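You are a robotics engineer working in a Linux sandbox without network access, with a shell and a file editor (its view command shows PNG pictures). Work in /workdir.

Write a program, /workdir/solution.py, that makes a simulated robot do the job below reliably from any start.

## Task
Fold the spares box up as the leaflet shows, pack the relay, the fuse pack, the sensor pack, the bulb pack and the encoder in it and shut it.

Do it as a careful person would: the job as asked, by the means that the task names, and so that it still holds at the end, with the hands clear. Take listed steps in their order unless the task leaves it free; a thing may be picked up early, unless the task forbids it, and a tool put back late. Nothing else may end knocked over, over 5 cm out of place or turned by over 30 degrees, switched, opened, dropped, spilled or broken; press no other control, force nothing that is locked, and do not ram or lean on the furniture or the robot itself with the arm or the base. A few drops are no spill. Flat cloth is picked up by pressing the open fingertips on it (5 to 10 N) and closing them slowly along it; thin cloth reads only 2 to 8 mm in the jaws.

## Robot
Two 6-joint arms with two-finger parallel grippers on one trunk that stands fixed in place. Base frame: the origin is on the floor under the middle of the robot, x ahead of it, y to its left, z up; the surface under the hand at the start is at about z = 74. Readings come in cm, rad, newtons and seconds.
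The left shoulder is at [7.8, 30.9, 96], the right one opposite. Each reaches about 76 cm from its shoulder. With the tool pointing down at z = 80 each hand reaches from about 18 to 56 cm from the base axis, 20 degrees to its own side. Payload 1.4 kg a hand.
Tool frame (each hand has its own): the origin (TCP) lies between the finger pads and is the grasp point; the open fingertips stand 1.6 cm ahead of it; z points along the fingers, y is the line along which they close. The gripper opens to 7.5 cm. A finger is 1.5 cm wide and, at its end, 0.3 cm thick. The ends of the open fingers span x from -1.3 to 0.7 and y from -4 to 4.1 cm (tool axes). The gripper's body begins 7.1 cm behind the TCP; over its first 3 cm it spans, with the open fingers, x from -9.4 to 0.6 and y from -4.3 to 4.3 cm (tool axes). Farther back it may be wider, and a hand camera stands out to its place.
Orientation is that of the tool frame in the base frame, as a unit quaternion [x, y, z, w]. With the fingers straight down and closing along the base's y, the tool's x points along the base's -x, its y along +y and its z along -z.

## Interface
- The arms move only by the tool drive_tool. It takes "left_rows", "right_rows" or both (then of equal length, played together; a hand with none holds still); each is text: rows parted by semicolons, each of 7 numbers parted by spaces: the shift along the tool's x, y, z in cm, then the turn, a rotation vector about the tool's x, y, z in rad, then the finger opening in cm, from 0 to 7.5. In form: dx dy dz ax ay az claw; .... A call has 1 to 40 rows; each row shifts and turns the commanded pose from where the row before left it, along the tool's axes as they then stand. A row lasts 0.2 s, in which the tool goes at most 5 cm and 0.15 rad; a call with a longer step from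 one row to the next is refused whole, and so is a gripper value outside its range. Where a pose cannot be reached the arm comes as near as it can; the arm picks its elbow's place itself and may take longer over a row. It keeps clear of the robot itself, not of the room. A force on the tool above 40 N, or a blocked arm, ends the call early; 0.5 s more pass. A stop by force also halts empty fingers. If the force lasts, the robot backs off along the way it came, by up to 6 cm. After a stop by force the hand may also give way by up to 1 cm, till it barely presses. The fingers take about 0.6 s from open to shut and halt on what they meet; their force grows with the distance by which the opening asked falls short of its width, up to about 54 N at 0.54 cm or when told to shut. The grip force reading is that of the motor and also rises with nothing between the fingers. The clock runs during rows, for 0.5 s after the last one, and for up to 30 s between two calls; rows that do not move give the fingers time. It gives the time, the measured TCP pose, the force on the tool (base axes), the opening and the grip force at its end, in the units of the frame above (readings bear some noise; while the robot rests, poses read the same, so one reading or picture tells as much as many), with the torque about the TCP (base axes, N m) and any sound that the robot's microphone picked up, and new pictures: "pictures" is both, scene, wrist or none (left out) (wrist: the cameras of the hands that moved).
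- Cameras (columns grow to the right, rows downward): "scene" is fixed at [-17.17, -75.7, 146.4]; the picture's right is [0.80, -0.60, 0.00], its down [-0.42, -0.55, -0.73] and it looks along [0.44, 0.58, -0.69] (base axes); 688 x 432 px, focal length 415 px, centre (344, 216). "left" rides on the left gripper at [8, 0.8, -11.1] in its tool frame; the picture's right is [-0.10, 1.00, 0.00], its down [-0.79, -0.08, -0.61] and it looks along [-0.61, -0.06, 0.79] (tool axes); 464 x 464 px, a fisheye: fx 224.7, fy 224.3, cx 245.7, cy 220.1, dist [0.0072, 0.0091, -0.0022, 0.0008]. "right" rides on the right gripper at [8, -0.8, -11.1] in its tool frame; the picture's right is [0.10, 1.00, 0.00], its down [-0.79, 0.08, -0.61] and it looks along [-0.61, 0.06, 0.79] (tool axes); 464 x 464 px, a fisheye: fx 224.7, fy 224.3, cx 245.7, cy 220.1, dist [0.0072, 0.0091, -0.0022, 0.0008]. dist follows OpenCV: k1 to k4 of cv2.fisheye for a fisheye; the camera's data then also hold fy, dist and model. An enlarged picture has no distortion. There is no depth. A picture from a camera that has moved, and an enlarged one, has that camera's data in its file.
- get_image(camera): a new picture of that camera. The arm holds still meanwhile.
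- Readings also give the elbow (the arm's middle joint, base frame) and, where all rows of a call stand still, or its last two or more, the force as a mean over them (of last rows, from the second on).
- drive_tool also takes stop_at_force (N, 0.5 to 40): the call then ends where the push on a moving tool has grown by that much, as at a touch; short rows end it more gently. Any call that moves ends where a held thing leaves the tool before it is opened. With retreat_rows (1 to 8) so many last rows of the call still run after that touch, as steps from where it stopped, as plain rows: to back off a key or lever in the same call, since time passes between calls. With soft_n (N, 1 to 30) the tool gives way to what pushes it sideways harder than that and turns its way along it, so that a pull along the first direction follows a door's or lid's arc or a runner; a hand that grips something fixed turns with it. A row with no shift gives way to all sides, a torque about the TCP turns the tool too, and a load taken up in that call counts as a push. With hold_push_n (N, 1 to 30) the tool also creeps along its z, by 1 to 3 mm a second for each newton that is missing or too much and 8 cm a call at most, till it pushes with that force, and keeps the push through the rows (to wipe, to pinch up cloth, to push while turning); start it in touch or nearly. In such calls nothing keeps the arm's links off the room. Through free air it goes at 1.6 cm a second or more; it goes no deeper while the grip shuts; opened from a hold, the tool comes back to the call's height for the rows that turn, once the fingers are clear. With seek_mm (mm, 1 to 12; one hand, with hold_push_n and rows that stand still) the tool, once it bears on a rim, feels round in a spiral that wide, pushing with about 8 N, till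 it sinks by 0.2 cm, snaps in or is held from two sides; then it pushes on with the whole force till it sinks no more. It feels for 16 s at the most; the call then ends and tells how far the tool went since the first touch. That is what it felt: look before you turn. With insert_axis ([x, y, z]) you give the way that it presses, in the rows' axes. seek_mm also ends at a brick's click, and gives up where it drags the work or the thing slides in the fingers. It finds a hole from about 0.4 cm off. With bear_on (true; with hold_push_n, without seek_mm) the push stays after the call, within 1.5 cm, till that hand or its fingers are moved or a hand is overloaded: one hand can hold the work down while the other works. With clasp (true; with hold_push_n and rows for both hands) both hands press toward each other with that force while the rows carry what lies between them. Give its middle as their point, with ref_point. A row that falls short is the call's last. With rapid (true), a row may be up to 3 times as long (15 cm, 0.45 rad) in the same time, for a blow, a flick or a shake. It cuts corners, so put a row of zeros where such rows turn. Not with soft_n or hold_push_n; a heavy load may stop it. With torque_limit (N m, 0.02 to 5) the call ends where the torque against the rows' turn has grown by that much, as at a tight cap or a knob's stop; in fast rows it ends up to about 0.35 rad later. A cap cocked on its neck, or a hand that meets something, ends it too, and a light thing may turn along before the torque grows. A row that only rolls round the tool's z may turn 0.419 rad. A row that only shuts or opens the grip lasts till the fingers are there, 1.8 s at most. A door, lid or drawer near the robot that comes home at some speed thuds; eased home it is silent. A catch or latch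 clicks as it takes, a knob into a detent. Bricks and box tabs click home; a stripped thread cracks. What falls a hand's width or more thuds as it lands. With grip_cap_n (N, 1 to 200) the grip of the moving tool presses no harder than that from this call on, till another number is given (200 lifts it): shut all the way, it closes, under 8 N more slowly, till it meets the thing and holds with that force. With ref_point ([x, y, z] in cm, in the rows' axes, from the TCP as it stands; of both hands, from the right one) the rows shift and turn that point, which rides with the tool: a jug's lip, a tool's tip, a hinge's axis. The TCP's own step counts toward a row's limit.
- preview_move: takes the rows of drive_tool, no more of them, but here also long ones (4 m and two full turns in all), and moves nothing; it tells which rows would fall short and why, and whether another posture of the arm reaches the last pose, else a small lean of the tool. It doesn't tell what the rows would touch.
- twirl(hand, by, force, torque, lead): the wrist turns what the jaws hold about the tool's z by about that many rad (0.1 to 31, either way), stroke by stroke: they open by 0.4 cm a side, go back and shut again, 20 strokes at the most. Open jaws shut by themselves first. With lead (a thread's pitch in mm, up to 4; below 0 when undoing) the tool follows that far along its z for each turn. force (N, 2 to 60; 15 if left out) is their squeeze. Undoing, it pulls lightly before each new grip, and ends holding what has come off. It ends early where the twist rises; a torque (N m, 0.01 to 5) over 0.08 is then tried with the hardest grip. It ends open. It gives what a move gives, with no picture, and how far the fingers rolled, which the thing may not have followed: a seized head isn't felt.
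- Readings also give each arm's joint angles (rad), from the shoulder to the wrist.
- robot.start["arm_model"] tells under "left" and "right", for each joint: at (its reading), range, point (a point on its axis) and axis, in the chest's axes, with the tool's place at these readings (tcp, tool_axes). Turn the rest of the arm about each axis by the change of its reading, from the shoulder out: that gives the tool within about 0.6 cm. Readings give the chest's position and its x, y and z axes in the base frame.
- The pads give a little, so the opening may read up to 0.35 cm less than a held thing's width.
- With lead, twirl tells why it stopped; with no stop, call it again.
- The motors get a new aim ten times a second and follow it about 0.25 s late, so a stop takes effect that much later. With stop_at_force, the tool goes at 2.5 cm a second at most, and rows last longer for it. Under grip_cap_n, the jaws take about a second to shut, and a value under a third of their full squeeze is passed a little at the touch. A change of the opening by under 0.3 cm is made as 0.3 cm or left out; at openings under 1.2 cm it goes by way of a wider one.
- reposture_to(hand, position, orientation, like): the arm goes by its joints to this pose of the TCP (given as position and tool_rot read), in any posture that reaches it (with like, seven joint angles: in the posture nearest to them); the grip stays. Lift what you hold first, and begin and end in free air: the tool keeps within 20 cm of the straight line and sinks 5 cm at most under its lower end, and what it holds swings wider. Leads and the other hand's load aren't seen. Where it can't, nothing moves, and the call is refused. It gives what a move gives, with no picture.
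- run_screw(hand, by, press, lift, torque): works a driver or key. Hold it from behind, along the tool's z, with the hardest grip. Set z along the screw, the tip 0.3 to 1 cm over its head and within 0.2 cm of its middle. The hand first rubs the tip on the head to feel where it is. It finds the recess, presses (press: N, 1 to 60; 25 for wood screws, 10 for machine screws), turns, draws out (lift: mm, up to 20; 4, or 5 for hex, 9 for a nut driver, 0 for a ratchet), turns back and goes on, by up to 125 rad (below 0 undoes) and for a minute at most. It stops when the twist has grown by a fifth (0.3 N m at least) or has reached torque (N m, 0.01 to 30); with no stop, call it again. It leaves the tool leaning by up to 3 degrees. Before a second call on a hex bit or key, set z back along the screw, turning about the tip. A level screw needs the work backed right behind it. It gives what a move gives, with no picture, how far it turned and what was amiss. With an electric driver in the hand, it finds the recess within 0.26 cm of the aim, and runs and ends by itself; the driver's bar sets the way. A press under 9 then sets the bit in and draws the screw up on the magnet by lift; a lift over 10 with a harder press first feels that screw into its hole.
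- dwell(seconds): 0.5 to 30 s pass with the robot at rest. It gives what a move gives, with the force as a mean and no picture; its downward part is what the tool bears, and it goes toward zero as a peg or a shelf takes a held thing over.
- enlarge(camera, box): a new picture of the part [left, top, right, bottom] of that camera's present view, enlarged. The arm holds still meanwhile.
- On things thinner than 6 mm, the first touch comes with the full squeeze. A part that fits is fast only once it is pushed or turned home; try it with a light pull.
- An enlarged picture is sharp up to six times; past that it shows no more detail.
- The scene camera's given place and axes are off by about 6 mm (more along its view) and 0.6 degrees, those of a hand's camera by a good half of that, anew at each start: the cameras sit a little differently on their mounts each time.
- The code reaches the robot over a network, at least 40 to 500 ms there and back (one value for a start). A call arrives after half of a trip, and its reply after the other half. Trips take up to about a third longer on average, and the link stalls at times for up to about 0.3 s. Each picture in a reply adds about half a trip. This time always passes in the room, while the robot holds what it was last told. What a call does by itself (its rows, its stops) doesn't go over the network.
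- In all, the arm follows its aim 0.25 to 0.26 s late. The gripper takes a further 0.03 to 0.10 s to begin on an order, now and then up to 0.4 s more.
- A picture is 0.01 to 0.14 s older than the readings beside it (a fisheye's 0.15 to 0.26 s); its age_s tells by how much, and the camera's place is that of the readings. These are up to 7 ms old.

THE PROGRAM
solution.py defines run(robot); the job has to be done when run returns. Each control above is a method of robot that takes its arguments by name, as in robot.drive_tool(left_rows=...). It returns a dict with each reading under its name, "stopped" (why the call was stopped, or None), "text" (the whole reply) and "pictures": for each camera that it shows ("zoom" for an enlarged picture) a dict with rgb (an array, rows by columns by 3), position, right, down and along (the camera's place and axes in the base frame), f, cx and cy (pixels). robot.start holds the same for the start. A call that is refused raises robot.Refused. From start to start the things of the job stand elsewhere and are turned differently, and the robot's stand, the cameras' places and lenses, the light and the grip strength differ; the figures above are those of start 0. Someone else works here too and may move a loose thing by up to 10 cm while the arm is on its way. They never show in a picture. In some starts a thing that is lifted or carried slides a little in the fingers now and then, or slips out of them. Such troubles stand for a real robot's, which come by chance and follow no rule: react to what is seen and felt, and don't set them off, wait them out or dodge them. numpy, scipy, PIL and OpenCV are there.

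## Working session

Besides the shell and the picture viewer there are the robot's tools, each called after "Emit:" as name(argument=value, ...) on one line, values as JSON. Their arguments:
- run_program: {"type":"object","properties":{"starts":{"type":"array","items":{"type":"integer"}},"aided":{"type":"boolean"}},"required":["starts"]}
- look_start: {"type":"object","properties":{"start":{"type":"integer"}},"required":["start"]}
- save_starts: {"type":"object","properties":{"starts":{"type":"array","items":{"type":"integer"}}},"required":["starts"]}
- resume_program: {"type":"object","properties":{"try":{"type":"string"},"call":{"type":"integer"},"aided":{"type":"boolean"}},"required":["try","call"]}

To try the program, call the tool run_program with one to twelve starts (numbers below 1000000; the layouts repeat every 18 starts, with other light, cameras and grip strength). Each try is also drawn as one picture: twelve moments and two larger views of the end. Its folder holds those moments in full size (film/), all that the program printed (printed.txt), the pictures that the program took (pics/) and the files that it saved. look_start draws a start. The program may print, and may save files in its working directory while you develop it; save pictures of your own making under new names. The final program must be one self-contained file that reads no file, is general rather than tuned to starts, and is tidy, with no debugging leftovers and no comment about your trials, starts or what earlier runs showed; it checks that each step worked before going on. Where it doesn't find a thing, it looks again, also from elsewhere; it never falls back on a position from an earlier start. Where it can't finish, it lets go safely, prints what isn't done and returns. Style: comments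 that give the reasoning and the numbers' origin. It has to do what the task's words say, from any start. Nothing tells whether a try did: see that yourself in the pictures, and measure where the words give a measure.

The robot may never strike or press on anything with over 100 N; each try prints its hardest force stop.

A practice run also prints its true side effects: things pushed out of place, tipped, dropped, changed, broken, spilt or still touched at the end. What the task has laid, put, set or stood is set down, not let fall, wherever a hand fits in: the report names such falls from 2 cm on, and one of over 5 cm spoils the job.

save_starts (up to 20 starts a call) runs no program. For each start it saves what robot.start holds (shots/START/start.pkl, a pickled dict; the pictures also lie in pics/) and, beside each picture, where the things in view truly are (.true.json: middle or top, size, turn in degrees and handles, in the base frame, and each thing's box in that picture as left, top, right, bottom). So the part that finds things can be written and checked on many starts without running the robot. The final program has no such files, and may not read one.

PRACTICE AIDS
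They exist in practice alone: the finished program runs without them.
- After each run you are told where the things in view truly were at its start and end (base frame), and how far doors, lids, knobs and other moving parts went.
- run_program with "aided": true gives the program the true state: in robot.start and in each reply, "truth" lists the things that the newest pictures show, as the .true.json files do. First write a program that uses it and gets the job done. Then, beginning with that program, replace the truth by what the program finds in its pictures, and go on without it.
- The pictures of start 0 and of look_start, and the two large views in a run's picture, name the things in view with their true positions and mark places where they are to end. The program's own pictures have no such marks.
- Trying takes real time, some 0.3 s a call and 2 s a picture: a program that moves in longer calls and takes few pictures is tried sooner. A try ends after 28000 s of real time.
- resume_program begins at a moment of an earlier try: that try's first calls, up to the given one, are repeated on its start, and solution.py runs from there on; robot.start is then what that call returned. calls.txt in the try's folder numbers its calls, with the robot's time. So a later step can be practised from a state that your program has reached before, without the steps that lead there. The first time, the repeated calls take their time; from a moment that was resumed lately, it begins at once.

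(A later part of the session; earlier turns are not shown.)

```bash
cd /workdir; cat src/d_see.py src/k_main.py
```

```text
# ---------------------------------------------------------------------------------------------------- pictures
def camera_pose(picture):
    u, _, v = np.linalg.svd(np.column_stack([picture["right"], picture["down"], picture["along"]]))
    return pose(u @ v, picture["position"])


def sample(image, px):
    px = np.asarray(px, np.float32)
    rows = px.reshape(-1, px.shape[-2], 2)
    return cv2.remap(image, rows[..., 0], rows[..., 1], cv2.INTER_LINEAR).reshape(px.shape[:-1] + image.shape[2:])


def filled(shape, polygons):
    mask = np.zeros(shape, np.float32)
    for corners in polygons:
        cv2.fillPoly(mask, [np.clip(corners * 8, -4e4, 4e4).round().astype(np.int32)], 1, shift=3)
    return mask


def warmth(rgb):
    """About +0.10 on card, -0.14 on the blue table and 0 on grey; the 60 keeps grain in the dark from counting."""
    return (rgb[..., 0] - rgb[..., 2]) / (rgb.sum(-1) + 60)


class View:
    """A picture with its camera, and with what its colours say about card and table."""

    def __init__(self, picture, T, centres, radii):
        """`centres` and `radii` are the balls that wrap the robot's arms."""
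        self.T = T
        self.focal = np.array([picture["f"], picture.get("fy", picture["f"])])
        self.centre = np.array([picture["cx"], picture["cy"]]) - .5
        self.lens = [*picture["dist"][::-1], 1] if picture.get("model") == "fisheye" else None
        rgb = cv2.GaussianBlur(np.asarray(picture["rgb"], np.float32), (0, 0), .7)
        table = warmth(rgb) < -.1
        if table.sum() > 1000:                       # the table's blue serves as the white balance
            rgb *= np.float32([78, 104, 133]) / np.median(rgb[table], 0)
        self.rgb, self.warm, self.light = rgb, warmth(rgb), rgb.mean(-1)
        self.green = (rgb[..., 1] - (rgb[..., 0] + rgb[..., 2]) / 2) / (rgb.sum(-1) + 60)
        arms = np.zeros(self.light.shape, np.uint8)
        for centre, px, radius in zip(apply(inv(T), centres), self.pixel(centres), radii):
            if centre[2] > 0 and norm(centre) > radius + 1:
                size = np.arcsin(min(radius / norm(centre), .9)) if self.lens else radius / centre[2]
                cv2.circle(arms, tuple(px.astype(int)), int(self.focal[0] * size), 1, -1)
        # Grey is floor or leaflet, unless an arm may be there; then it says nothing, like the fisheye's black corners.
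        self.blind = (arms > 0) & (abs(self.warm) < .06) | (self.light < 8)
        card = np.clip((self.warm - .03) / .03, 0, 1) * (self.warm < .22) * (self.light < 225)
        blue = np.clip((-self.warm - .05) / .04, 0, 1)
        self.evidence = (card - np.maximum(blue, .6 * (self.warm < .02)) * ~self.blind).astype(np.float32)
        # A cut edge shows its flutes as a dark line on the card.
        closed = cv2.morphologyEx(self.light, cv2.MORPH_CLOSE, np.ones((9, 9), np.uint8))
        amid = cv2.blur(card.astype(np.float32), (11, 11))
        self.line = cv2.GaussianBlur(np.clip(1 - self.light / (closed + 1), 0, .5) * (amid > .7), (0, 0), 1.3)
        # At a panel's edge the colour steps by some 5 % a pixel; on bare card it changes by 1 %.
        slope = norm(np.stack([*np.gradient(np.log(self.light + 10)), *np.gradient(3 * self.warm)], -1))
        free = cv2.dilate(self.blind.astype(np.uint8), np.ones((5, 5))) == 0
        self.step = cv2.GaussianBlur((np.minimum(slope, .08) - .025) * (amid > .25) * free, (0, 0), 1.5)

    def pixel(self, points, T=None):
        d = apply(inv(self.T if T is None else T), points)
        if self.lens is None:
            return self.centre + self.focal * d[..., :2] / np.maximum(d[..., 2:], 1e-2)
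        r = norm(d[..., :2])[..., None] + 1e-9
        angle = np.arctan2(r, d[..., 2:])
        return self.centre + self.focal * d[..., :2] / r * angle * np.polyval(self.lens, angle ** 2)

    def ray(self, px):
        m = (np.asarray(px, float) - self.centre) / self.focal
        depth = np.ones_like(m[..., :1])
        if self.lens is not None:
            angle = r = norm(m)[..., None] + 1e-9
            for _ in range(5):
                angle = r / np.polyval(self.lens, angle ** 2)
            m, depth = m / r * np.sin(angle), np.cos(angle)
        return rotate(self.T, unit(np.concatenate([m, depth], -1)))

    def at_height(self, rays, z):
        return self.T[:3, 3] + rays * (z - self.T[2, 3]) / np.minimum(rays[..., 2:], -1e-3)

    def edges(self, box):
        """The box's rim points that are not hidden by it: their numbers, flat places, normals in the picture and
        lengths in pixels, whether they have the background behind them, and whether they show a raised cut edge."""
        T = box.panels()[RIM_PANEL]
        p, out, up = apply(T, RIM), rotate(T, RIM_NORMAL), T[:, :3, 2]
        eye = self.T[:3, 3]
        px = self.pixel(p)
        along = self.pixel(p + .05 * np.cross(up, out)) - px
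        n = unit(np.c_[along[:, 1], -along[:, 0]] + 1e-9)
        n *= np.sign(((self.pixel(p + .05 * out) - px) * n).sum(1) + 1e-9)[:, None]
        # Of the card's two faces, the one that reaches farther out in the picture makes the outline.
        face = np.sign(((self.pixel(p + .05 * up) - px) * n).sum(1)) * CARD / 2
        outer = self.pixel(p + face[:, None] * up)
        far = box.hit(eye, unit(p - eye))
        far[RIM_PANEL, np.arange(len(p))] = np.inf
        shown = np.flatnonzero(far.min(0) > norm(p - eye) - .5)
        clear = np.all([np.isinf(box.hit(eye, self.ray(outer + k * n), .1)).all(0) for k in (3.5, 7)], 0)
        line = ~clear & RIM_CUT & ((unit(eye - p) * out).sum(1) > .25) & (apply(inv(box.base), p)[:, 2] > 1)
        flat = RIM + (face * ~line)[:, None] * Z
        return shown, flat[shown], n[shown], norm(along)[shown] * .6 / .05, clear[shown], line[shown]

    def agreement(self, box, inner=False):
        """Card-coloured pixels inside the box's outline less the table-coloured ones; with `inner`, also the steps
        of light along its cut edges, a full one weighing as much as a band of card 9 pixels wide."""
        px = self.pixel(apply(box.panels()[RIM_PANEL], RIM))
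        mask = filled(self.light.shape, [px[RIM_PANEL == k] for k in range(len(NAMES))])
        score = cv2.sumElems(self.evidence * mask)[0]
        if inner:
            index, _, _, length, _, _ = self.edges(box)
            score += 150 * (sample(self.step, px[index]) * length)[RIM_CUT[index]].sum()
        return score

    def match(self, box, reach):
        """For each expected edge point, the pixel of the likeliest real edge within `reach` pixels across it."""
        index, flat, n, _, clear, line = self.edges(box)
        px = self.pixel(apply(box.panels()[RIM_PANEL[index]], flat))
        keep = (clear | line) & (sample(self.light, px) > 8)
        index, flat, n, line, px = index[keep], flat[keep], n[keep], line[keep], px[keep]
        if len(index) < 10:
            return index[:0], flat[:0], n[:0], n[:0], 0
        steps = np.arange(-reach - 3, reach + 3.01, .5)
        path = px[:, None] + steps[:, None] * n[:, None]
        warm, evidence, dark = sample(self.warm, path), sample(self.evidence, path), sample(self.line, path)
        border = (warm[:, 4:-8] - warm[:, 8:-4]) * (evidence[:, :-12] > .3) * (evidence[:, 12:] < -.3)
        strength = np.where(line[:, None], dark[:, 6:-6] - .04, border) * np.exp(-.3 * (steps[6:-6] / reach) ** 2)
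        best = strength.argmax(1)
        rows, mid = np.arange(len(best)), np.clip(best, 1, strength.shape[1] - 2)
        before, peak, after = (strength[rows, mid + k] for k in (-1, 0, 1))
        offset = steps[6:-6][best] + .5 * np.clip(.5 * (before - after) / np.minimum(before - 2 * peak + after, -1e-6), -.5, .5)
        found = (peak > .04) & (best == mid)
        # An outline point counts as refuted where the picture shows only card, or only table, on both sides of it.
        inner, outer = evidence[:, len(steps) // 2 - 6], evidence[:, len(steps) // 2 + 6]
        refuted = ~line & ~found & ((inner < -.5) | (outer > .5))
        return index[found], flat[found], n[found], (px + offset[:, None] * n)[found], refuted.sum()


def shifted(view, box, slack, unknown):
    """The box moved by up to `slack` cm, and by 4 degrees for each of them, to where its outline has card inside it
    and table outside. Panels that swing with the `unknown` creases are left out."""
    known = ~CARRIES[[NAMES.index(n) for n in unknown]].any(0)
    steps = np.array(list(itertools.product(np.linspace(-1, 1, 11), repeat=3)))
    while slack > .6:
        index, flat, n, _, clear, _ = view.edges(box)
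        use = clear & known[RIM_PANEL[index]]
        if use.sum() < 20:
            break
        p = apply(box.panels()[RIM_PANEL[index]], flat)[use][::2]
        across = unit(view.ray(view.pixel(p) + n[use][::2]) - view.ray(view.pixel(p))) * max(slack / 5, .3)
        moves = placed(turn(Z, 4 * slack * steps[:, 2]), box.base[:3, 3] + slack * steps * [1, 1, 0], box.base[:3, 3])
        inner, outer = (sample(view.evidence, view.pixel(apply(moves[:, None], p + s * across))) for s in (-1, 1))
        # Of places that fit alike, the nearest is taken.
        score = (np.minimum(inner, -outer) + .3 * (inner - outer)).sum(1) - 2 * norm(steps) ** 2
        box, slack = Box(moves[score.argmax()] @ box.base, box.angles), slack / 3
    return box


def swung(view, box, ranges, step):
    """The box with each of the creases, in turn, at the angle in its range that fits best. A key of `ranges` may name
    several creases, parted by commas, that bend alike."""
    for names, (low, high) in ranges.items():
        tries = [box.bent(dict.fromkeys(names.split(","), a)) for a in np.linspace(low, high, int((high - low) / step) + 2)]
        box = max(tries, key=lambda b: view.agreement(b, True))
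    return box


def decided(view, box, ranges):
    """Whether each of these creases fits clearly better as it is than at any angle that is 25 degrees or more away.
    One that is hidden or seen edge-on fits alike at many; 60 is what a strip of card 8 pixels square counts for."""
    others = [box.bent(dict.fromkeys(names.split(","), a)) for names, ends in ranges.items()
              for a in np.linspace(*ends, 14) if abs(a * len(names.split(",")) - box[names]) > 25]
    return view.agreement(box, True) > 60 + max((view.agreement(other, True) for other in others), default=-np.inf)


def search(view, box, slack, ranges):
    """Coarse fit of the box's place and of the angles in `ranges`."""
    box = shifted(view, box, slack, [n for names in ranges for n in names.split(",")])
    if len(ranges) == 2:                   # two creases may hide each other's error, so all their pairs are tried
        grids = [[dict.fromkeys(names.split(","), a) for a in np.linspace(*ends, 9)] for names, ends in ranges.items()]
        box = max((box.bent({**a, **b}) for a, b in itertools.product(*grids)), key=view.agreement)
    box = swung(view, box, ranges, 4)
    for step in (.4, .2):
        for _ in range(8):
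            best = max([box] + [box.moved(*(s * step * e * [1, 1, 3])) for e in np.eye(3) for s in (1, -1)], key=view.agreement)
            if best is box:
                break
            box = best
    return swung(view, box, ranges, 3)


def refine(view, box, lift, spread, reaches=(10, 6, 4, 3)):
    """Fine fit to the edges. `lift` (cm) and `spread` (degrees, for each crease) say how far the box may seem to be
    off the table and its creases off their known angles. Returns the box, the edge points that agree with it and
    the number that don't."""
    known = box.angles
    weight = 1 / np.r_[5, 5, lift, lift * 2, lift * 2, 15, spread[1:]] ** 2
    for reach in reaches:
        index, flat, n, seen, refuted = view.match(box, reach)
        if len(index) < 15:
            return box, None, refuted
        for _ in range(3):
            T = box.panels()
            p = apply(T[RIM_PANEL[index]], flat)
            miss = ((view.pixel(p) - seen) * n).sum(1)
            slope = np.stack([((view.pixel(p + .01 * e) - seen) * n).sum(1) - miss for e in np.eye(3)], 1) / .01
            axes = np.vstack([np.eye(3), rotate(T, AXIS)[1:]])
            pivots = np.vstack([np.tile(T[0, :3, 3], (3, 1)), apply(T, PIVOT)[1:]])
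            swings = (np.cross(axes, p[:, None] - pivots) * slope[:, None]).sum(-1) * np.radians(1)
            J = np.c_[slope, swings * np.vstack([np.ones((3, len(p))), CARRIES[1:, RIM_PANEL[index]]]).T]
            # Neighbouring points share their errors, so each counts as good to 2 pixels only.
            w = .25 / (1 + (3 * miss / reach) ** 2) ** 2
            off = np.r_[0, 0, T[0, 2, 3] - TABLE - CARD / 2, np.degrees([-T[0, 1, 2], T[0, 0, 2]]), 0, (box.angles - known)[1:]]
            x = -np.linalg.solve(J.T @ (J * w[:, None]) + np.diag(weight), J.T @ (w * miss) + weight * off)
            box = Box(pose(spin(np.radians(x[3:6])) @ T[0, :3, :3], T[0, :3, 3] + x[:3]), box.angles + np.r_[0, x[6:]])
    good = abs(miss) < 1.5
    return box, (index[good], flat[good], n[good], seen[good]), refuted + (~good).sum()


# The table is mapped in cells of 0.5 cm, over all that the arms can reach.
CELL, CORNER = 0.5, np.array([-10.0, -90.0])
GRID = np.stack([*np.meshgrid(*(c + CELL * np.arange(n) for c, n in zip(CORNER, (220, 320))), indexing="ij"),
                 np.full((220, 320), TABLE)], -1)


def lookup(field, points):
    cell = np.clip(np.round((points[..., :2] - CORNER) / CELL).astype(int), 0, np.array(field.shape) - 1)
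    return field[cell[..., 0], cell[..., 1]]


def find_blank(views):
    """The flat blank: where its shape covers the most card and the least table, tried every cm and 4 degrees."""
    seen = sum(sample(v.evidence, v.pixel(GRID[::2, ::2])) for v in views).astype(np.float32)
    best = -np.inf
    for yaw in range(0, 360, 4):
        shape = filled((73, 73), [(corners @ turn(Z, yaw)[:2, :2].T + 36)[:, ::-1] for corners in OUTLINE])
        # Card just outside the outline speaks against a place, too.
        score = cv2.filter2D(seen, -1, 2 * shape - cv2.dilate(shape, np.ones((5, 5))), borderType=cv2.BORDER_CONSTANT)
        cell = np.unravel_index(score.argmax(), score.shape)
        if score[cell] > best:
            best, box = score[cell], Box(pose(turn(Z, yaw), GRID[::2, ::2][cell] + CARD / 2 * Z))
    return box, best


def run(robot):
    job = Job(robot)
    steps = job.steps()
    try:
        while steps:
            steps[0][1]()
            steps.pop(0)
    except Failed as failure:
        print("Not done: %s; %s." % (", ".join(name for name, _ in steps), failure))
    if not steps and job.hands.clicks < 2:
        print("Not sure: the front wall's tabs were not both heard to click home.")
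    job.hands.retire()
```

```bash
cd /workdir; cat src/e_room.py; sed -n 364,395p src/j_job.py; cat src/f_hands.py
```

```text
# ---------------------------------------------------------------------------------------------------- the items
# Length, width and height, measured on pictures. The encoder is round.
SIZES = {"relay": (3.6, 2.8, 2.2), "fuse pack": (5.5, 3, 1.8), "sensor pack": (6.6, 3, 2.2), "bulb pack": (4.8, 3.4, 2),
         "encoder": (3.8, 3.8, 2.4)}


class Item:
    """A thing to pack; T is the pose of the middle of its foot."""

    def __init__(self, name, T=None):
        self.name, self.T, self.size = name, T, np.array(SIZES[name])
        self.bother = 1.2              # what a plan pays for having to carry this item out of its way
        grid = np.array(list(itertools.product(np.linspace(-1, 1, 7), np.linspace(-1, 1, 5), (0, 1, 2))))
        if name == "encoder":
            grid[:, :2] /= np.maximum(norm(grid[:, :2]), 1)[:, None]
        self.points = grid * self.size / 2

    def cloud(self):
        return apply(self.T, self.points)


def likeness(view, name):
    """Where the picture has this item's own colour, and how much each pixel speaks for the item (1) or for the table
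    or card round it (-1). The packs have white labels; the encoder is dark grey, with glare and white print."""
    warm, green = view.warm, view.green
    colours = {"relay": (warm > .2) & (green > -.09), "fuse pack": (warm > .1) & (green < -.07),
               "sensor pack": warm < -.26, "bulb pack": green > .06}
    coloured = np.any(list(colours.values()), 0)
    # Shadows leave some half of the light round them. Where two colours meet, a thin band may look like table or card.
    level = view.light / (cv2.medianBlur(np.clip(view.light, 1, 255).astype(np.uint8), 61))
    ground = sum(cv2.morphologyEx(np.uint8(mask & ~coloured & (level > .48)), cv2.MORPH_OPEN, np.ones((4, 4)))
                 for mask in (warm < -.08, warm > .045)) > 0
    own = colours.get(name, ~ground & ~coloured) & ~view.blind
    return own, (np.where(ground, -1, own | ~coloured & (name != "relay")) * ~view.blind).astype(np.float32)


def spot(view, name, wanted):
    """The places, among those that `wanted` allows, where the picture shows the item, with how well: up to 2 if the
    item's outline is full of it and has only table or card round it."""
    own, fits = likeness(view, name)
    item, cell, half = Item(name), .12, 70
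    count, _, stats, middles = cv2.connectedComponentsWithStats(cv2.morphologyEx(own.astype(np.uint8), cv2.MORPH_CLOSE, np.ones((5, 5))))
    patch = np.stack([*np.meshgrid(*[cell * np.arange(-half, half + 1)] * 2), np.zeros((2 * half + 1,) * 2)], -1)
    found = []
    for k in range(1, count):
        ray = view.ray(middles[k])
        seed = view.at_height(ray, TABLE + item.size[2] / 2) - item.size[2] / 2 * Z
        scale = view.focal[0] / norm(seed - view.T[:3, 3])
        share = stats[k, cv2.CC_STAT_AREA] / scale ** 2 / item.size[:2].prod()
        if ray[2] > -.35 or scale < 3 or not (.4 if name in ("relay", "encoder") else .06) < share < 2.2 or not wanted(seed):
            continue
        # The picture and the item's outline are both cast on the table, where a shift is all that is left to find.
        middle = view.at_height(ray, TABLE)
        px, best = view.pixel(middle + patch), (-np.inf,)
        seen = sample(fits, px)
        for yaws in ([0],) if name == "encoder" else (np.arange(0, 180, 12), np.arange(-8, 9, 2)):
            for yaw in yaws + (best[1] if len(best) > 1 else 0) * np.ones(1):
                cast = view.at_height(unit(apply(pose(turn(Z, yaw), seed), item.points) - view.T[:3, 3]), TABLE)
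                shape = filled((101, 101), [cv2.convexHull(((cast - middle)[:, :2] / cell + 50).astype(np.float32))])
                ring = cv2.dilate(shape, np.ones((11, 11))) - shape
                score = cv2.matchTemplate(seen, shape / shape.sum() - ring / ring.sum(), cv2.TM_CCORR)
                _, top, _, (x, y) = cv2.minMaxLoc(score)
                if top > best[0]:
                    best = (top, yaw, x, y, shape)
        quality, yaw, x, y, shape = best
        tint = (sample(own.astype(np.float32), px)[y:y + 101, x:x + 101] * shape).sum() / shape.sum()
        if quality > 1 and tint > (.45 if name in ("relay", "encoder") else .08):
            found.append((quality, scale, pose(turn(Z, yaw), seed + cell * np.array([x + 50 - half, y + 50 - half, 0]))))
    return found


def find_item(views, name, wanted, least):
    """The place that most pictures agree on, as the nearest of them shows it; None if none fits better than `least`."""
    found = [f for view in views for f in spot(view, name, wanted) if f[0] > least]
    if not found:
        return None
    places = np.array([T[:3, 3] for _, _, T in found])
    near = cdist(places, places) < 2.5
    group = near[(near @ [quality + .1 - least for quality, _, _ in found]).argmax()]
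    return max(itertools.compress(found, group), key=lambda f: f[1] * (f[0] - 1))[2]


# ---------------------------------------------------------------------------------------------------- the room
def to_platform(points):
    """Distance to the plate that carries the arms (up to x = 15.5, z from 78 to 88.5), less the 1 cm that the robot
    itself keeps from it."""
    return np.hypot(np.maximum(points[..., 0] - 15.5, 0), np.maximum(abs(points[..., 2] - 83.25) - 5.25, 0)) - 1


class Room:
    """What stands on the table and has to stay. Only a cell that has shown the table's blue, or lay under the blank or
    an item, counts as free."""

    def __init__(self, views, blank, items=()):
        blue, white, seen = (np.zeros(GRID.shape[:2]) for _ in range(3))
        for v in views:
            px = v.pixel(GRID)
            # Far off, a pixel covers more than a cell, and small errors of the camera's angle count for much.
            valid = (sample(np.float32(~v.blind), px) > .9) & (norm(GRID - v.T[:3, 3]) < (65 if v.lens else 200))
            # The table's warmth is -0.15, or down to -0.09 in glare. Dark metal mirrors it, and gets to -0.10.
            warm, light = sample(v.warm, px), sample(v.light, px)
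            blue += valid * (warm < np.interp(light, [30, 70, 85, 105], [-.08, -.105, -.11, -.08])) * (warm > -.24) * (abs(sample(v.green, px)) < .04) * (1 if v.lens else .6)
            white += valid * (abs(warm) < .05) * (light > 140)
            seen += valid
        under = np.max([_inside(k, apply(inv(blank.base), GRID)) for k in range(len(NAMES))], 0) > -.7
        bare = ndimage.binary_opening(blue > np.clip(.3 * seen, np.minimum(1.5, .5 * seen), None), np.ones((3, 3)))
        patch, _ = ndimage.label(bare | under)
        bare &= patch == lookup(patch, blank.base[:3, 3])
        top = filled(bare.shape, [cv2.boxPoints(cv2.minAreaRect(np.argwhere(bare)[:, ::-1]))])
        self.inland = CELL * (ndimage.distance_transform_edt(top) - ndimage.distance_transform_edt(1 - top))
        for item in items:                 # seen aslant, an item hides some 2 cm of table behind it
            under |= cKDTree(item.cloud()).query(GRID, distance_upper_bound=3)[0] < 2.2
        self.things = ndimage.binary_opening((self.inland > 1.5) & ~bare & ~under, np.ones((3, 3)))
        # The leaflets are the only tall things: white from most sides, and far wider than any label.
        tall = ndimage.binary_opening(self.things & (white > .4 * seen), np.ones((7, 7)))
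        tall = ndimage.binary_dilation(tall, iterations=16, mask=self.things)
        doubt = self.things | ndimage.binary_opening((blue < 2.5) & ~under, np.ones((3, 3)))
        self.to_things, self.to_tall, self.to_doubt = (CELL * ndimage.distance_transform_edt(~mask) for mask in (self.things, tall, doubt))

    def gap(self, points):
        """Distance from points to the robot's own platform or the nearest thing on the table. All but the leaflets
        are taken to be 5 cm high, as the memory modules in their tray are. The leaflets lean back by some 19 degrees."""
        height = points[..., 2] - TABLE
        return np.min([to_platform(points), lookup(self.to_tall, points - .25 * height[..., None] * X),
                       np.hypot(lookup(self.to_things, points), np.maximum(height - 5, 0))], 0)
        hands, h, base = self.hands, way.hand, self.box.base

        def squeeze(tilt, height, down, grip):
            hands.follow(h, base @ way.at(tilt, 0, -.34, height), 0, (3 * base[:3, 1] - down * Z, TIP), step=2, still=3, grip_cap_n=grip)
            self.tell(way, "squeeze %d %.1f %d %d" % (tilt, height, down, grip))  # dbg
            if hands.opening(h) < .3:
                raise Failed("the front wall is not between the fingers")

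        for stage in ((-8, 1.6, 0, 200), (0, 1.6, 0, 200), (0, .5, 20, 10), (0, .5, 20, 6), (0, .5, 14, 40), (8, .5, 14, 40)):
            if hands.clicks < 2:
                squeeze(*stage)
        squeeze(0, .8, 0, 20)
        hands.follow(h, hands.pose(h), 5, still=3)
        hands.follow(h, raised(hands.pose(h), 9), grip_cap_n=200)

    def roll(self):
        """The front ears stop the front wall at upright only if a side wall stands true, so the other hand grips one."""
        tilts = [-50] if self.box["front"] < 20 else [-50, -42, -34]       # only a flat hand gets under a low edge
        choices = (lambda: combinations(Roll, self.box, station=[-2, 0, 2], tilt=tilts, **Astride.CHOICES),
                   lambda: self.planner.grips(force=18.0))
        self.plan(*choices)
        for name in SIDES:
            if self.box[name] < 82:
                self.straighten(name)
        way, holder = self.both(*choices)
        self.hands.clicks = 0
        self.push_up(way)
        if self.shove(way, way.bent, len(way.path) - 7, 7, 12) < 145:
            raise Failed("the inner wall does not go down")
        self.rock(way)
        self.let_go(holder)



# ---------------------------------------------------------------------------------------------------- moving
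# Where an idle hand waits (joint angles): folded up high on its own side, pointing down and away from the work.
PARKED = {"left": np.array([.5, -.2, 1.7, 1.2, 0, 0]), "right": np.array([-.9, -.2, 1.7, 1.2, 0, 0])}
NOTHING = np.zeros((0, 3))


class Hands:
    """Drives the arms, by aims for their joints, and keeps them off the room, the box, the items and each other."""

    def __init__(self, robot):
        self.robot, self.now = robot, dict(robot.start)
        self.arm = {h: Arm(robot.start, h) for h in HANDS}
        self.aim = {h: self.joints(h) for h in HANDS}
        self.claw = {h: OPEN for h in HANDS}
        self.bias = {h: np.zeros(6) for h in HANDS}      # how far the joints rest short of their aims
        self.adrift = set(HANDS)                         # hands whose aim is known only roughly, as after a stop
        self.room = self.box = self.carrier = None       # `carrier` is the hand that has an item, if one has
        self.loose, self.clicks = [], 0                  # the items that lie about, and the clicks heard

    def call(self, name, **arguments):
        try:
            self.now.update(getattr(self.robot, name)(**arguments))
        except self.robot.Refused as refusal:
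            raise Failed("the robot refused a move (%s)" % refusal) from None
        self.clicks += self.now["text"].count("click")

    def joints(self, h):
        return self.arm[h].joints(self.now[h + "_joint angles"])

    def pose(self, h):
        return self.arm[h].true_pose(self.joints(h))

    def opening(self, h):
        return self.now[h + "_opening"]

    def litter(self, but=None):
        return np.vstack([NOTHING] + [item.cloud() for item in self.loose if item is not but])

    def play(self, h, postures, claws=None, lead=0, step=4.0, still=0, repairs=2, pictures="none", **options):
        """Goes through the postures, with the aim `lead` beyond each, by at most `step` cm a row, and stays for `still`
        rows more. Returns why the robot stopped short, if it did."""
        arm, aims = self.arm[h], np.reshape(postures + lead, (-1, 6))
        claws = np.broadcast_to(np.clip(self.claw[h] if claws is None else claws, 0, OPEN), len(aims))
        path = [np.r_[self.aim[h], self.claw[h]]]
        for goal in np.c_[np.clip(aims, arm.low + .02, arm.high - .02), claws]:
            T = arm.read_pose(np.linspace(path[-1], goal, 11)[:, :6])
            D = inv(T[:-1]) @ T[1:]
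            count = 10 * max(norm(D[:, :3, 3]).max() / step, norm(rotvec(D[:, :3, :3])).max() / min(.14, step * .06))
            path += list(np.linspace(path[-1], goal, int(count) + 2)[1:])
        path = np.array(path + path[-1:] * still)
        for first in range(0, len(path) - 1, 40):
            part = path[first:first + 41]
            T = arm.read_pose(part[:, :6])
            D = inv(T[:-1]) @ T[1:]
            rows = ";".join(" ".join("%.6f" % v for v in row) for row in np.c_[D[:, :3, 3], rotvec(D[:, :3, :3]), part[1:, 6]])
            self.call("drive_tool", **{h + "_rows": rows}, **options, pictures=pictures if first + 41 >= len(path) else "none")
            self.aim[h], self.claw[h], why = part[-1, :6], part[-1, 6], self.now["stopped"]
            if why:
                row = re.search(r"row (\d+)", why)
                rest = path[first + min(int(row[1]) if row else 40, len(part) - 1):]
                self.stopped(h, rest[0, 6], repairs)
                # The robot also stops whenever card that pressed on the pads comes free, as it does in folding.
                if "held thing" in why and self.carrier != h and repairs:
                    return self.play(h, rest[:, :6], rest[:, 6], step=step, repairs=repairs - 1, pictures=pictures, **options)
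                return why
            if "out of reach" in self.now["text"]:
                self.aim[h] = self.joints(h) + np.broadcast_to(lead, aims.shape)[-1]
                self.adrift.add(h)
                return "out of reach"
        return None

    def stopped(self, h, claw, repairs):
        """After a stop the robot aims both hands where they stand, so one that holds the box down needs its push anew."""
        other, aim = OTHER[h], self.aim[OTHER[h]]
        self.aim, self.claw[h], self.adrift = {k: self.joints(k) for k in HANDS}, claw, set(HANDS)
        if repairs and norm(aim - self.aim[other]) > .1:
            self.play(other, aim, step=1.2, repairs=0)

    def follow(self, h, poses, claws=None, push=None, **options):
        """Goes through true tool poses. `push` is (force, point of the tool) for the hand to bear on something."""
        q = self.arm[h].solve(np.asarray(poses))
        return self.play(h, q, claws, self.bias[h] + (self.arm[h].give(q, *push) if push else 0), **options)

    def settle(self, h, T, claw=None, within=.25, **options):
        """Goes straight to T in free air, and aims off by what sag and friction leave, till the fingertips are there."""
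        here = self.pose(h)
        stopped = self.follow(h, blend(here, T, np.linspace(0, 1, int(norm(T[:3, 3] - here[:3, 3]) / 2.5) + 2)[1:]), claw, **options)
        for _ in range(2):
            if stopped or norm(apply(self.pose(h), TIP) - apply(T, TIP)) < within:
                break
            self.bias[h] = np.clip(self.bias[h] + self.arm[h].solve(T) - self.joints(h), -.06, .06)
            stopped = self.follow(h, T)
        if stopped:
            raise Failed("the %s hand did not get to the work (%s)" % (h, stopped))

    def resync(self, h):
        """Rows are steps from the robot's own aim, so in free air that aim is set anew wherever it may differ from ours."""
        if h in self.adrift:
            aim = self.joints(h)
            try:
                self.call("reposture_to", hand=h, position=self.now[h + "_position"], orientation=self.now[h + "_tool_rot"],
                          like=self.now[h + "_joint angles"])
            except Failed:                 # refused right beside the robot's own body; the rough aim will do to get away
                return
            self.aim[h] = aim
            self.adrift.discard(h)

    def wait(self, seconds):
        self.call("dwell", seconds=seconds)

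    def clearance(self, h, q, opening, cloud, other=None, tips=True):
        """The least gap (cm) between the arm at each posture and the table, the room, `cloud` and the other arm at the
        posture `other`. Without `tips`, the fingers' ends may touch the table."""
        c, r = self.arm[h].balls(q, opening)
        counts = np.where(tips | (np.arange(len(r)) >= TIPS), 0, np.inf)
        gap = np.minimum(self.room.gap(c), c[..., 2] - TABLE + counts)
        if len(cloud):
            gap = np.minimum(gap, cKDTree(cloud).query(c, distance_upper_bound=15)[0])
        if other is not None:
            c2, r2 = self.arm[OTHER[h]].balls(other, self.claw[OTHER[h]])
            gap = np.minimum(gap, (cdist(c.reshape(-1, 3), c2) - r2).min(-1).reshape(gap.shape) - 1)
        return (gap - r).min(-1)

    def route(self, h, goal, claw):
        """A way through the joints' space, straight if that is free, else by way of two postures; and whether it will do."""
        arm, start, cloud = self.arm[h], self.joints(h), np.vstack([self.box.cloud(), self.litter()])
        gap = lambda q: self.clearance(h, q, max(claw, self.opening(h)), cloud, self.joints(OTHER[h]))
        ends, tips = gap(np.array([start, goal])), apply(arm.read_pose(np.array([start, goal])), TIP)
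        length = lambda a, b: norm((a - b) * [2, 2, 1.5, 1, 1, .5])

        def short(a, b):
            # Near its ends a way can't be freer than they are; from there it should gain room quickly, up to 3 cm,
            # or 5 cm for an item, which stands out of the fingers.
            q = np.linspace(a, b, 24)
            wanted = (ends + .2 * norm(apply(arm.read_pose(q), TIP)[..., None, :] - tips)).min(-1)
            return np.maximum(np.minimum(wanted, 5 if self.carrier == h else 3) - gap(q) - .3, 0).max(0)

        if ends[1] < -.5 or not short(start, goal):
            return [goal], ends[1] >= -.5
        # The postures to choose from: those straight over the two ends, and some drawn by lot round them and between.
        over = arm.solve(np.array([raised(arm.true_pose(q), up) for q in (start, goal) for up in (0, 4, 9, 15)]))
        seeds = np.vstack([over, np.linspace(over[2], over[6], 5), [np.r_[q[0], PARKED[h][1:5], q[5]] for q in (start, goal)]])
        via = np.vstack([seeds, *(seeds + np.random.default_rng(0).normal(size=(10, *seeds.shape)) * [.2, .2, .3, .3, .2, .3])])
        via = np.clip(via, np.r_[arm.low[:2], .5, arm.low[3:]] + .08, arm.high - .08)
        first, last = short(start + 0 * via, via), short(via, goal + 0 * via)
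        total = (length(start, via) + 6 * first)[:, None] + length(via[:, None], via) + (length(via, goal) + 6 * last)
        for ranks in np.split(np.argsort(total, axis=None)[:2000], [40, 300]):
            i, j = np.unravel_index(ranks, total.shape)
            between = short(via[i], via[j])
            k = (total[i, j] + 6 * between).argmin()
            worst = max(first[i[k]], between[k], last[j[k]])
            if between[k] < .5:
                break
        if worst >= 1.7: print("    route", h, "worst %.1f" % worst, ends, start, goal, self.joints(OTHER[h]))  # dbg
        return [via[i[k]], via[j[k]], goal], worst < 1.7

    def travel(self, h, goal, claw=None, alone=False, **options):
        """Takes the hand through free air to these joint angles. Unless `alone`, the other hand may be sent away."""
        claw = self.claw[h] if claw is None else claw
        if claw < self.claw[h] - 3:        # fingers that are to be shut need less room on the way, too
            self.play(h, self.aim[h], claw)
        for _ in range(2):
            self.resync(h)
            way, free = self.route(h, goal, claw)
            if not free and not alone:
                self.park(OTHER[h], alone=True)
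                way, free = self.route(h, goal, claw)
            if not free:
                raise Failed("there is no free way for the %s hand" % h)
            if self.play(h, np.array(way), claw, self.bias[h], step=4.8, **options) not in (None, "out of reach"):
                raise Failed("the %s hand was stopped on its way" % h)
            if norm(self.joints(h) - goal) < .15:
                return
            self.adrift.add(h)
        raise Failed("the %s hand did not get to its place" % h)

    def park(self, h, alone=False):
        if norm(self.joints(h) - PARKED[h]) > .2:
            self.travel(h, PARKED[h], alone=alone)

    def withdraw(self):
        """From wherever a step broke off, each hand stops pushing, sets down what it carries, lets go and draws back."""
        for h in HANDS:
            if self.carrier == h and self.opening(h) > 1:
                T = self.pose(h)
                self.follow(h, raised(T, TABLE + .6 - apply(T, TIP)[2]), step=1, stop_at_force=10)
            if self.carrier == h or self.clearance(h, self.joints(h), self.opening(h), np.vstack([self.box.cloud(), self.litter()])) < 1.5:
                self.play(h, self.joints(h), lead=self.bias[h], step=2)
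                self.play(h, self.aim[h], self.opening(h) + 2.5, still=2)
                back = self.pose(h) @ pose(p=-3 * Z)
                q = self.arm[h].solve(np.array([raised(back, up) for up in (0, 4, 8)]))
                self.play(h, np.vstack([self.joints(h), q[self.arm[h].room(q) > -5]]), lead=self.bias[h], step=2)
        self.carrier = None

    def retire(self):
        """Leaves both hands empty and, as far as they can get there, parked."""
        for move in (self.withdraw, lambda: self.park("left"), lambda: self.park("right")) if self.room else ():
            try:
                move()
            except Failed as failure:
                print("The hands may not be clear: %s." % failure)

    def picture(self, camera):
        """A hand's picture is up to 0.26 s older than the readings, so it is taken after a row of rest."""
        if camera in HANDS:
            self.play(camera, self.aim[camera], pictures="wrist")
        if camera not in HANDS or self.now["stopped"]:
            self.call("get_image", camera=camera)
        picture = self.now["pictures"][camera]
        balls = [self.arm[h].balls(self.joints(h), self.opening(h)) for h in HANDS]
        return View(picture, self.arm[camera].camera(self.joints(camera)) if camera in HANDS else camera_pose(picture),
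                    np.vstack([c for c, _ in balls]), np.concatenate([r + (.5 if h == camera else 2) for h, (_, r) in zip(HANDS, balls)]))

    def viewpoints(self, h, points, near, far, count=4000):
        """Postures at which the hand's camera is `near` to `far` cm from these points, and how well it sees each:
        1 above the fingertips, 0.4 lower down, where the fingers hide half of the picture, 0 outside it."""
        arm, random = self.arm[h], np.random.default_rng(0)
        along = unit(np.c_[random.uniform(-1.3, 1.3, (count, 2)), -np.ones(count)])
        R = frame(along, random.normal(size=(count, 3)))
        eye = points.mean(0) - along * random.uniform(near, far, (count, 1))
        q = arm.solve(pose(R @ turn(X, -random.uniform(8, 30, count)), eye) @ inv(arm.mount))
        q = q[arm.room(q) > 10]
        q = q[self.clearance(h, q, OPEN, self.box.cloud(), PARKED[OTHER[h]]) > 5] if len(q) else q
        d = unit(apply(inv(arm.camera(q))[:, None], points))
        return q, ((abs(d[..., :2]).max(-1) < sin(50)) & (d[..., 2] > .4) & (d[..., 1] < .35)) * np.where(d[..., 1] < -.17, 1, .4)

    def vantage(self, points, eye, used=()):
        """Takes a camera to where it sees the points from near `eye`, but not from where it has been `used` already.
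        Returns its hand."""
        choices = []
        for h in HANDS:
            q, shown = self.viewpoints(h, points, 20, 38)
            eyes = self.arm[h].camera(q)[:, :3, 3]
            cost = norm(eyes - eye) / 5 + 10 * (1 - shown.mean(1)) + .5 * norm(q - self.joints(h)) + sum(5 * (norm(eyes - e) < 9) for e in used)
            choices += [(cost.min(), h, q[cost.argmin()])] if len(q) else []
        if not choices:
            return None
        _, h, q = min(choices, key=lambda choice: choice[0])
        self.park(OTHER[h])
        self.travel(h, q, OPEN)
        return h
```

```bash
cd /workdir; cat dev3/hooks.py; cat tools/dry.py; cat tools/m.sh tools/ed.py tools/ck.py tools/common.py
```

```text
# ======================================================================== development hooks
import pickle, glob, os, time, traceback, builtins
np.set_printoptions(precision=2, suppress=True, linewidth=220)
_LOG=open('log.txt','w',buffering=1)
def print(*a,**k): builtins.print(*a,**k,file=_LOG)
SHORT={'front wall':'front','wall top':'top','inner wall':'inner','back wall':'back','lid flap':'flap','left lid wing':'left wing','right lid wing':'right wing'}
ABBR=lambda n:n.replace('right ','R').replace('left ','L').replace('front ear','fe').replace('back ear','be')
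class Spy:
    """counts the calls, keeps the truth"""
    def __init__(s, robot):
        s.ff=None; s._r=robot; s.start=robot.start; s.Refused=robot.Refused; s.n=0; s.truth={}; s.fresh={}; s.t=0; s.lastpic=-1; s.note(robot.start)
    def note(s, r):
        s.t=r.get('time_s',s.t)
        if r.get('pictures'): s.lastpic=s.n
        if r.get('truth'):
            s.fresh={t['name']:t for t in r['truth']}; s.truth.update(s.fresh)
        for l in r.get('text','').split('\n'):
            if l and not re.match(r'(left_|right_|(left|right) joints allow|stops so far|time_s|chest|picture|truth|stopped)',l): print('   [%d] %s'%(s.n,l[:170]))
        if r.get('stopped'): print('   [%d] STOP %s'%(s.n,r['stopped'][:170]),s.ff,r.get('left_force'),r.get('right_force'))
        s.ff=(r.get('left_force'),r.get('right_force'))
    def __getattr__(s, k):
        f=getattr(s._r,k)
        def g(**kw):
            r=f(**kw); s.n+=1; s.note(r); return r
        return g
    def angles(s, fresh=True):
        return {SHORT.get(n[11:],n[11:]):t['now'] for n,t in (s.fresh if fresh else s.truth).items() if n.startswith('spares box ') and 'now' in t}
    def base(s):
        t=s.truth.get('spares box'); return t and (*t['centre'],t['yaw'],t['tilt'])
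    def item(s, item):
        t=s.truth.get(item.name)
        return 'at %s %.0f true %s'%(item.T[:2,3].round(1),heading(item.T),t and (*t['centre'],t['yaw'],t.get('tilt'),'' if item.name in s.fresh else 'old'))
    def say(s, tag=''):
        print('  T[%d %.0fs] %s'%(s.n,s.t,tag), s.base(), ' '.join('%s=%.0f'%(ABBR(n),a) for n,a in s.angles().items() if abs(a)>.7))
def plain(o):
    if isinstance(o,(Hands,Arm,Room,Box,Job,Item,Planner)): return ('#obj',type(o).__name__,plain({k:v for k,v in o.__dict__.items() if not(k=='robot' or k=='hands' and isinstance(o,Planner))}))
    if isinstance(o,View): return None
    if isinstance(o,Counter): return o
    if isinstance(o,dict): return {k:plain(v) for k,v in o.items() if k not in('pictures','truth')}
    if isinstance(o,list): return [plain(v) for v in o]
    return o
def save(job, tag):
    H=job.hands;spy=H.robot
    pickle.dump((spy.n,spy.t,tag,H.now['left_joint angles'],H.now['right_joint angles'],spy.truth,plain(job)),open('ck_%d_%s.pkl'%(spy.n,tag),'wb'))
    print('CK',spy.n,tag,'%.0fs'%spy.t)
def build(o):
    if isinstance(o,tuple) and len(o)==3 and isinstance(o[0],str) and o[0]=='#obj':
        x=object.__new__(globals()[o[1]]); x.__dict__.update(build(o[2])); return x
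    if isinstance(o,Counter): return o
    if isinstance(o,dict): return {k:build(v) for k,v in o.items()}
    if isinstance(o,list): return [build(v) for v in o]
    return o
def revive(c,spy):
    old=build(c[6]);job=Job(spy)
    job.hands.__dict__.update(old.hands.__dict__);job.planner.spurned=old.planner.spurned
    job.__dict__.update({k:v for k,v in old.__dict__.items() if k not in('hands','planner')})
    return job
def restore(spy):
    st=spy.start; best=None
    for f in sorted(glob.glob('/workdir/runs/*/ck_*_s[0-9].pkl'),reverse=True)[:900]:
        c=pickle.load(open(f,'rb'))
        d=abs(c[1]-st['time_s'])*.01+norm(np.array(c[3])-st['left_joint angles'])+norm(np.array(c[4])-st['right_joint angles'])
        if best is None or d<best[0]: best=(d,f,c)
    d,f,c=best; print('restored',f,'%.3f'%d)
    job=revive(c,spy);job.hands.now.update(st); spy.n=c[0]; spy.truth={**c[5],**spy.truth}
    return job,int(c[2][1:])
def room_picture(H,name):
    r=H.room;im=np.zeros(GRID.shape,np.uint8);im[r.inland>0]=(160,90,60);im[r.things]=(0,200,0);im[r.to_tall==0]=(255,255,255)
    for P,col in ((H.box.cloud(),(0,200,255)),(H.litter(),(0,0,255))):
        c=np.clip(np.round((P[:,:2]-CORNER)/CELL).astype(int),0,[219,319]);im[c[:,0],c[:,1]]=col
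    if name: cv2.imwrite(name,im[::-1,::-1])
    return im[::-1,::-1]
def _tell(s,way,tag):
    H=s.hands;h=way.hand;spy=H.robot;op=H.opening(h)
    M=inv(s.box.base@way.frame)@H.pose(h)
    print('     %s: in'%tag,apply(M,way.finger(op,-1)),'out',apply(M,way.finger(op,1)),'tilt %.1f op %.2f g%.0f'%(atan(M[0,2],-M[2,2]),op,H.now[h+'_gripper_force']),'F',np.round(H.now[h+'_force']).astype(int))
Job.tell=_tell
_look=Job.look
def look(s,h,ranges={},slack=1.5,rival=None,sure=True):
    before=s.box;spy=s.hands.robot;t0=time.process_time()
    ok=_look(s,h,ranges,slack,rival,sure);H=s.hands;b=s.box;t=spy.angles(False)
    pickle.dump(dict(pic=dict(H.now['pictures'][h]),T=H.arm[h].camera(H.joints(h)),base=before.base,angles=before.angles,ranges=ranges,slack=slack,rival=rival,truth=t,fresh=spy.angles(),tbase=spy.base(),after=(b.base,b.angles),
        balls=[H.arm[k].balls(H.joints(k),H.opening(k)) for k in HANDS],h=h),open('look_%03d.pkl'%spy.n,'wb'))
    D=inv(before.base)@b.base
    print('  look[%d %.0fs]'%(spy.n,spy.t),h[0],'ok' if ok else 'BAD','d',D[:3,3],'%.1f'%heading(D),'at',b.base[:2,3].round(1),'%.0f'%heading(b.base),'true',spy.base(),' '.join('%s=%.0f/%s'%(ABBR(n),b[n],'%.0f'%t[n]+('' if n in spy.angles() else '?') if n in t else '?') for n in NAMES if abs(b[n])>1 or abs(t.get(n,0))>1),'cpu%.1f'%(time.process_time()-t0))
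    return ok
Job.look=look
def begin(robot):
    spy=Spy(robot)
    if robot.start['time_s']>0: return restore(spy)
    return Job(spy),0
def proceed(job,first,last=99):
    for k,(name,step) in list(enumerate(job.steps()))[first:last]:
        print('=====',name);t0=time.process_time()
        step()
        if k==0:
            room_picture(job.hands,'room.png')
            for i in job.hands.loose: print('  ',i.name,job.hands.robot.item(i))
        save(job,'s%d'%(k+1));print('   cpu %.0f'%(time.process_time()-t0))
def run(robot):
    job,k=begin(robot)
    try:
        proceed(job,k);print('ALL DONE');builtins.print('ALL DONE',job.hands.clicks)
    except Exception as e: print(traceback.format_exc()[-1500:]);builtins.print('FAILED',repr(e))
    try: job.hands.retire()
    except Exception as e: print(traceback.format_exc()[-1500:])
    print('END %.0fs'%job.hands.robot.t)
"""dry run with a fake robot: python3 dry.py RUN... (old survey runs) or new checkpoints"""
from common import *
import os,sys,io,builtins,traceback
import i2
from multiprocessing import Pool
src=''.join(open(f).read() for f in sorted(glob.glob('/workdir/src/*.py')))+open('/workdir/dev3/hooks.py').read()
open('/tmp/dry_solution.py','w').write(src)
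def one(run,keep=False,last=99,first=1):
    os.chdir('/workdir/tools')
    s=int(run.split('start')[1]);new=glob.glob(f'/workdir/runs/{run}/ck_*_s1.pkl')
    if not new: V,blank,s,arms=i2.views(run)
    os.makedirs(f'/tmp/dry/{run}',exist_ok=True);os.chdir(f'/tmp/dry/{run}')
    g={};exec(compile(src,'/tmp/dry_solution.py','exec'),g);G=type('G',(),g);pr=g['print']
    class Refused(Exception): pass
    class Fake:
        def __init__(f): f.start=start(s);f.Refused=Refused;f.t=0;f.cpu=time.process_time();f.maxcpu=0
        def tick(f,dt):
            c=time.process_time()-f.cpu;f.maxcpu=max(f.maxcpu,c);f.t+=dt+.3+min(c,30);f.cpu=time.process_time()
            if c>8: pr('      CPU %.0f'%c)
            return dict(time_s=f.t,stopped=None,text='')
        def drive_tool(f,left_rows=None,right_rows=None,**k):
            r=np.array([[float(v) for v in row.split()] for row in (left_rows or right_rows).split(';')])
            assert len(r)<=40 and np.isfinite(r).all() and G.norm(r[:,:3]).max()<=5 and G.norm(r[:,3:6]).max()<=.15 and 0<=r[:,6].min() and r[:,6].max()<=7.5,(r,)
            return f.tick(.2*len(r)+.5)
        def reposture_to(f,**k): return f.tick(1.5)
        def dwell(f,seconds): return f.tick(seconds)
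    fake=Fake();spy=G.Spy(fake)
    if new:
        job=G.revive(pickle.load(open(new[0],'rb')),spy);H=job.hands
        if not hasattr(H.room,'to_doubt'):
            import ck
            V=ck.survey_views(run)[1];os.chdir(f'/tmp/dry/{run}')
            for v in V: v.__class__=G.View
            H.room=G.Room(V,H.box,H.loose)
    else:
        job=G.Job(spy);H=job.hands
        for h in G.HANDS: H.arm[h].cal=arms[h].cal
        H.box=G.Box(blank.base)
        V=[(lambda v:(v.__setattr__('__class__',G.View),v)[1])(v) for v in V]
        H.room=G.Room(V,H.box)
        for name in G.SIZES:
            item=G.Item(name,G.pose(p=G.apply(H.box.base,-20*G.Y)))
            if not job.sight(V,item,anywhere=True): pr('NOT FOUND',name);continue
            H.loose.append(item)
        H.room=G.Room(V,H.box,H.loose)
    T=truth0(s)
    for i in H.loose: pr(i.name,i.T[:2,3],T.get(i.name,{}).get('centre'))
    pr('box',H.box.base[:2,3],G.heading(H.box.base))
    def setq(h,q): H.now[h+'_joint angles']=np.insert(q*H.arm[h].sign+H.arm[h].zero,2,0)
    state=dict(width=.3,angles={})
    for h in G.HANDS: H.bias[h]*=0
    play=H.play
    def fplay(h,postures,claws=None,lead=0,**k):
        k.pop('pictures',0)
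        q=np.reshape(postures,(-1,6))
        if H.arm[h].room(q).min()<-3: pr('      ROOM %.0f'%H.arm[h].room(q).min(),traceback.extract_stack(limit=4)[0].name,traceback.extract_stack(limit=4)[1].name)
        play(h,postures,claws,lead,**k)
        if not np.array_equal(q[-1],aim0[h]) or True:
            if postures is not prev[h]: setq(h,np.clip(q[-1],H.arm[h].low,H.arm[h].high))
        prev[h]=H.aim[h]
        H.now[h+'_opening']=max(H.claw[h],state['width'])
    aim0=dict(H.aim);prev=dict(H.aim);H.play=fplay
    H.picture=lambda h:(fake.tick(1),None)[1]
    def look(h,ranges={},slack=1.5,rival=None,sure=True):
        fake.tick(2);H.box=H.box.bent(state['angles']);state['angles']={};return True
    job.look=look;job.notice=lambda v:None;job.sight=lambda *a,**k:True
    def after(name,f):
        old=getattr(job,name)
        def new(*a,**k):
            r=old(*a,**k);f(*a,**k);return r
        setattr(job,name,new)
    after('lift',lambda way,force:state['angles'].update({'top':12,'inner':12} if way.name=='top' else {way.name:36}))
    after('hook',lambda way,force,last:state['angles'].update({way.name:84 if last>149 else 81}))
    after('rock',lambda way:state['angles'].update(dict.fromkeys(G.FRONT[:3]+G.SIDES+G.EARS[2:],90)))
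    after('seat',lambda:setattr(H,'clicks',2))
    carry=job.carry
    def fcarry(item,way,*a,**k):
        state['width']=way.width
        try: carry(item,way,*a,**k)
        finally: state['width']=.3
    job.carry=fcarry
    def tuck(way):
        for l,o in((way.NEAR+1,6.6),(way.LANDS,5)): H.follow(way.hand,H.box.base@way.tuck(l,o),o)
        H.follow(way.hand,H.box.base@[G.raised(way.path[-1],up) for up in (0,2,8)],7.5)
    job.tuck=tuck;job.tell=lambda *a:None
    g['save']=lambda job,tag:pr('CK',tag,'%.0fs'%fake.t) or ims.append(G.room_picture(H,None)[:180,20:260])
    ims=[G.room_picture(H,None)[:180,20:260]]
    if keep and last==1: return G,job
    try: G.proceed(job,first,last);H.retire();out='ok'
    except Exception as e: pr(traceback.format_exc()[-1500:]);out=repr(e)
    if keep: return G,job
    g['_LOG'].close();log=open('log.txt').read();sheet([i[...,::-1] for i in ims],5,'rooms.png',1.5)
    return '%s %s t=%.0f maxcpu %.0f draws %d carries %d rakes %d fails %d room %d'%(run,out[:150],fake.t,fake.maxcpu,log.count('\ndraw'),log.count('\ncarry'),log.count('\nrake'),log.count('FAILED'),log.count('ROOM'))
if __name__=='__main__':
    runs=sys.argv[1:] or i2.RUNS
    for r in Pool(2).imap(one,runs): print(r,flush=True)
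#!/bin/bash
# m.sh RUN [from-pattern] [names to drop]
sed -n "/${2:-.}/,\$p" /workdir/runs/$1/log.txt | sed -E "s/ at \[[^)]*\)//; s/\([0-9., -]*\)//; s/(${3:-zzz})=[-0-9/?]*//g; s/; the commanded pose.*//; s/ \(the readings are.*//; s/stopped in //; s/cpu0\.[0-9]//; s/ +/ /g" | grep -v -E "SOUND|\^\^|^ File |^Traceback" | cut -c1-220
def sub(f,a,b):
    f='/workdir/src/'+f;s=open(f).read();assert s.count(a)>=1,(f,a[:60]);open(f,'w').write(s.replace(a,b))
def between(f,a,b,new):
    f='/workdir/src/'+f;s=open(f).read();i=s.index(a);j=s.index(b,i);open(f,'w').write(s[:i]+new+s[j:])
# loads a checkpoint of a real run as a job that can plan
import sys,pickle,glob,os,builtins
from common import *
os.makedirs('/tmp/ck',exist_ok=True);os.chdir('/tmp/ck')
G=load_src(*'abcdefghijk');exec(open('/workdir/dev3/hooks.py').read(),G);G['print']=builtins.print
globals().update({k:v for k,v in G.items() if not k.startswith('__') and k not in('start','run','look','save')})
class Dummy:
    def __init__(s,st): s.start=st;s.Refused=Exception
def job_at(run,tag):
    c=pickle.load(open(glob.glob('/workdir/runs/%s/ck_*_%s.pkl'%(run,tag))[0],'rb'))
    return revive(c,Spy(Dummy(start(int(run.split('start')[1])%18))))
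def survey_views(run):
    job=job_at(run,'s1');arms=job.hands.arm;n=int(glob.glob('/workdir/runs/%s/ck_*_s1.pkl'%run)[0].split('_')[-2]);V=[]
    st=start(int(run.split('start')[1])%18);b=[arms[h].balls(arms[h].joints(st[h+'_joint angles']),OPEN) for h in HANDS]
    for f in sorted(glob.glob('/workdir/runs/%s/pics/*.png'%run))[3:]:
        k=int(os.path.basename(f)[:3]);cam=f.split('_')[-1][:-4];p=pic(f)
        if k>n: break
        if k==1: V.append(View(p,camera_pose(p),np.vstack([x[0] for x in b]),np.concatenate([x[1] for x in b])+2))
        elif cam!='scene' and k>4:
            a=arms[cam];cal=a.cal;a.cal=0*cal;q=a.solve(camera_pose(p)@inv(a.mount));a.cal=cal
            c,r=a.balls(q,OPEN);V.append(View(p,a.camera(q),c,r+.5))
    return job,V
import sys,json,glob,pickle,time,numpy as np,cv2
np.set_printoptions(precision=2,suppress=True,linewidth=200)
def load_src(*names):
    g={}
    for n in names:
        f=glob.glob('/workdir/src/'+n+'*.py')[0]
        exec(compile(open(f).read(),f,'exec'),g)
    return g
def pic(path):
    d=json.load(open(path[:-4]+'.json'));d['rgb']=cv2.imread(path)[...,::-1].copy();return d
def sheet(ims,cols,path,scale=1):
    ims=[cv2.resize(i,None,fx=scale,fy=scale,interpolation=cv2.INTER_AREA) if scale!=1 else i for i in ims]
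    h=max(i.shape[0] for i in ims);w=max(i.shape[1] for i in ims)
    W=np.zeros((h*((len(ims)+cols-1)//cols),w*cols,3),np.uint8)
    for k,i in enumerate(ims): W[k//cols*h:k//cols*h+i.shape[0],k%cols*w:k%cols*w+i.shape[1]]=i
    cv2.imwrite(path,W[...,::-1])
def truth0(s):
    T={}
    for c in ['scene','left','right']:
        for t in json.load(open(f'/workdir/shots/{s}/pics/000_{c}.true.json'))['things']: T.setdefault(t['name'],t)
    return T
def start(s): return pickle.load(open(f'/workdir/shots/{s}/start.pkl','rb'))
```

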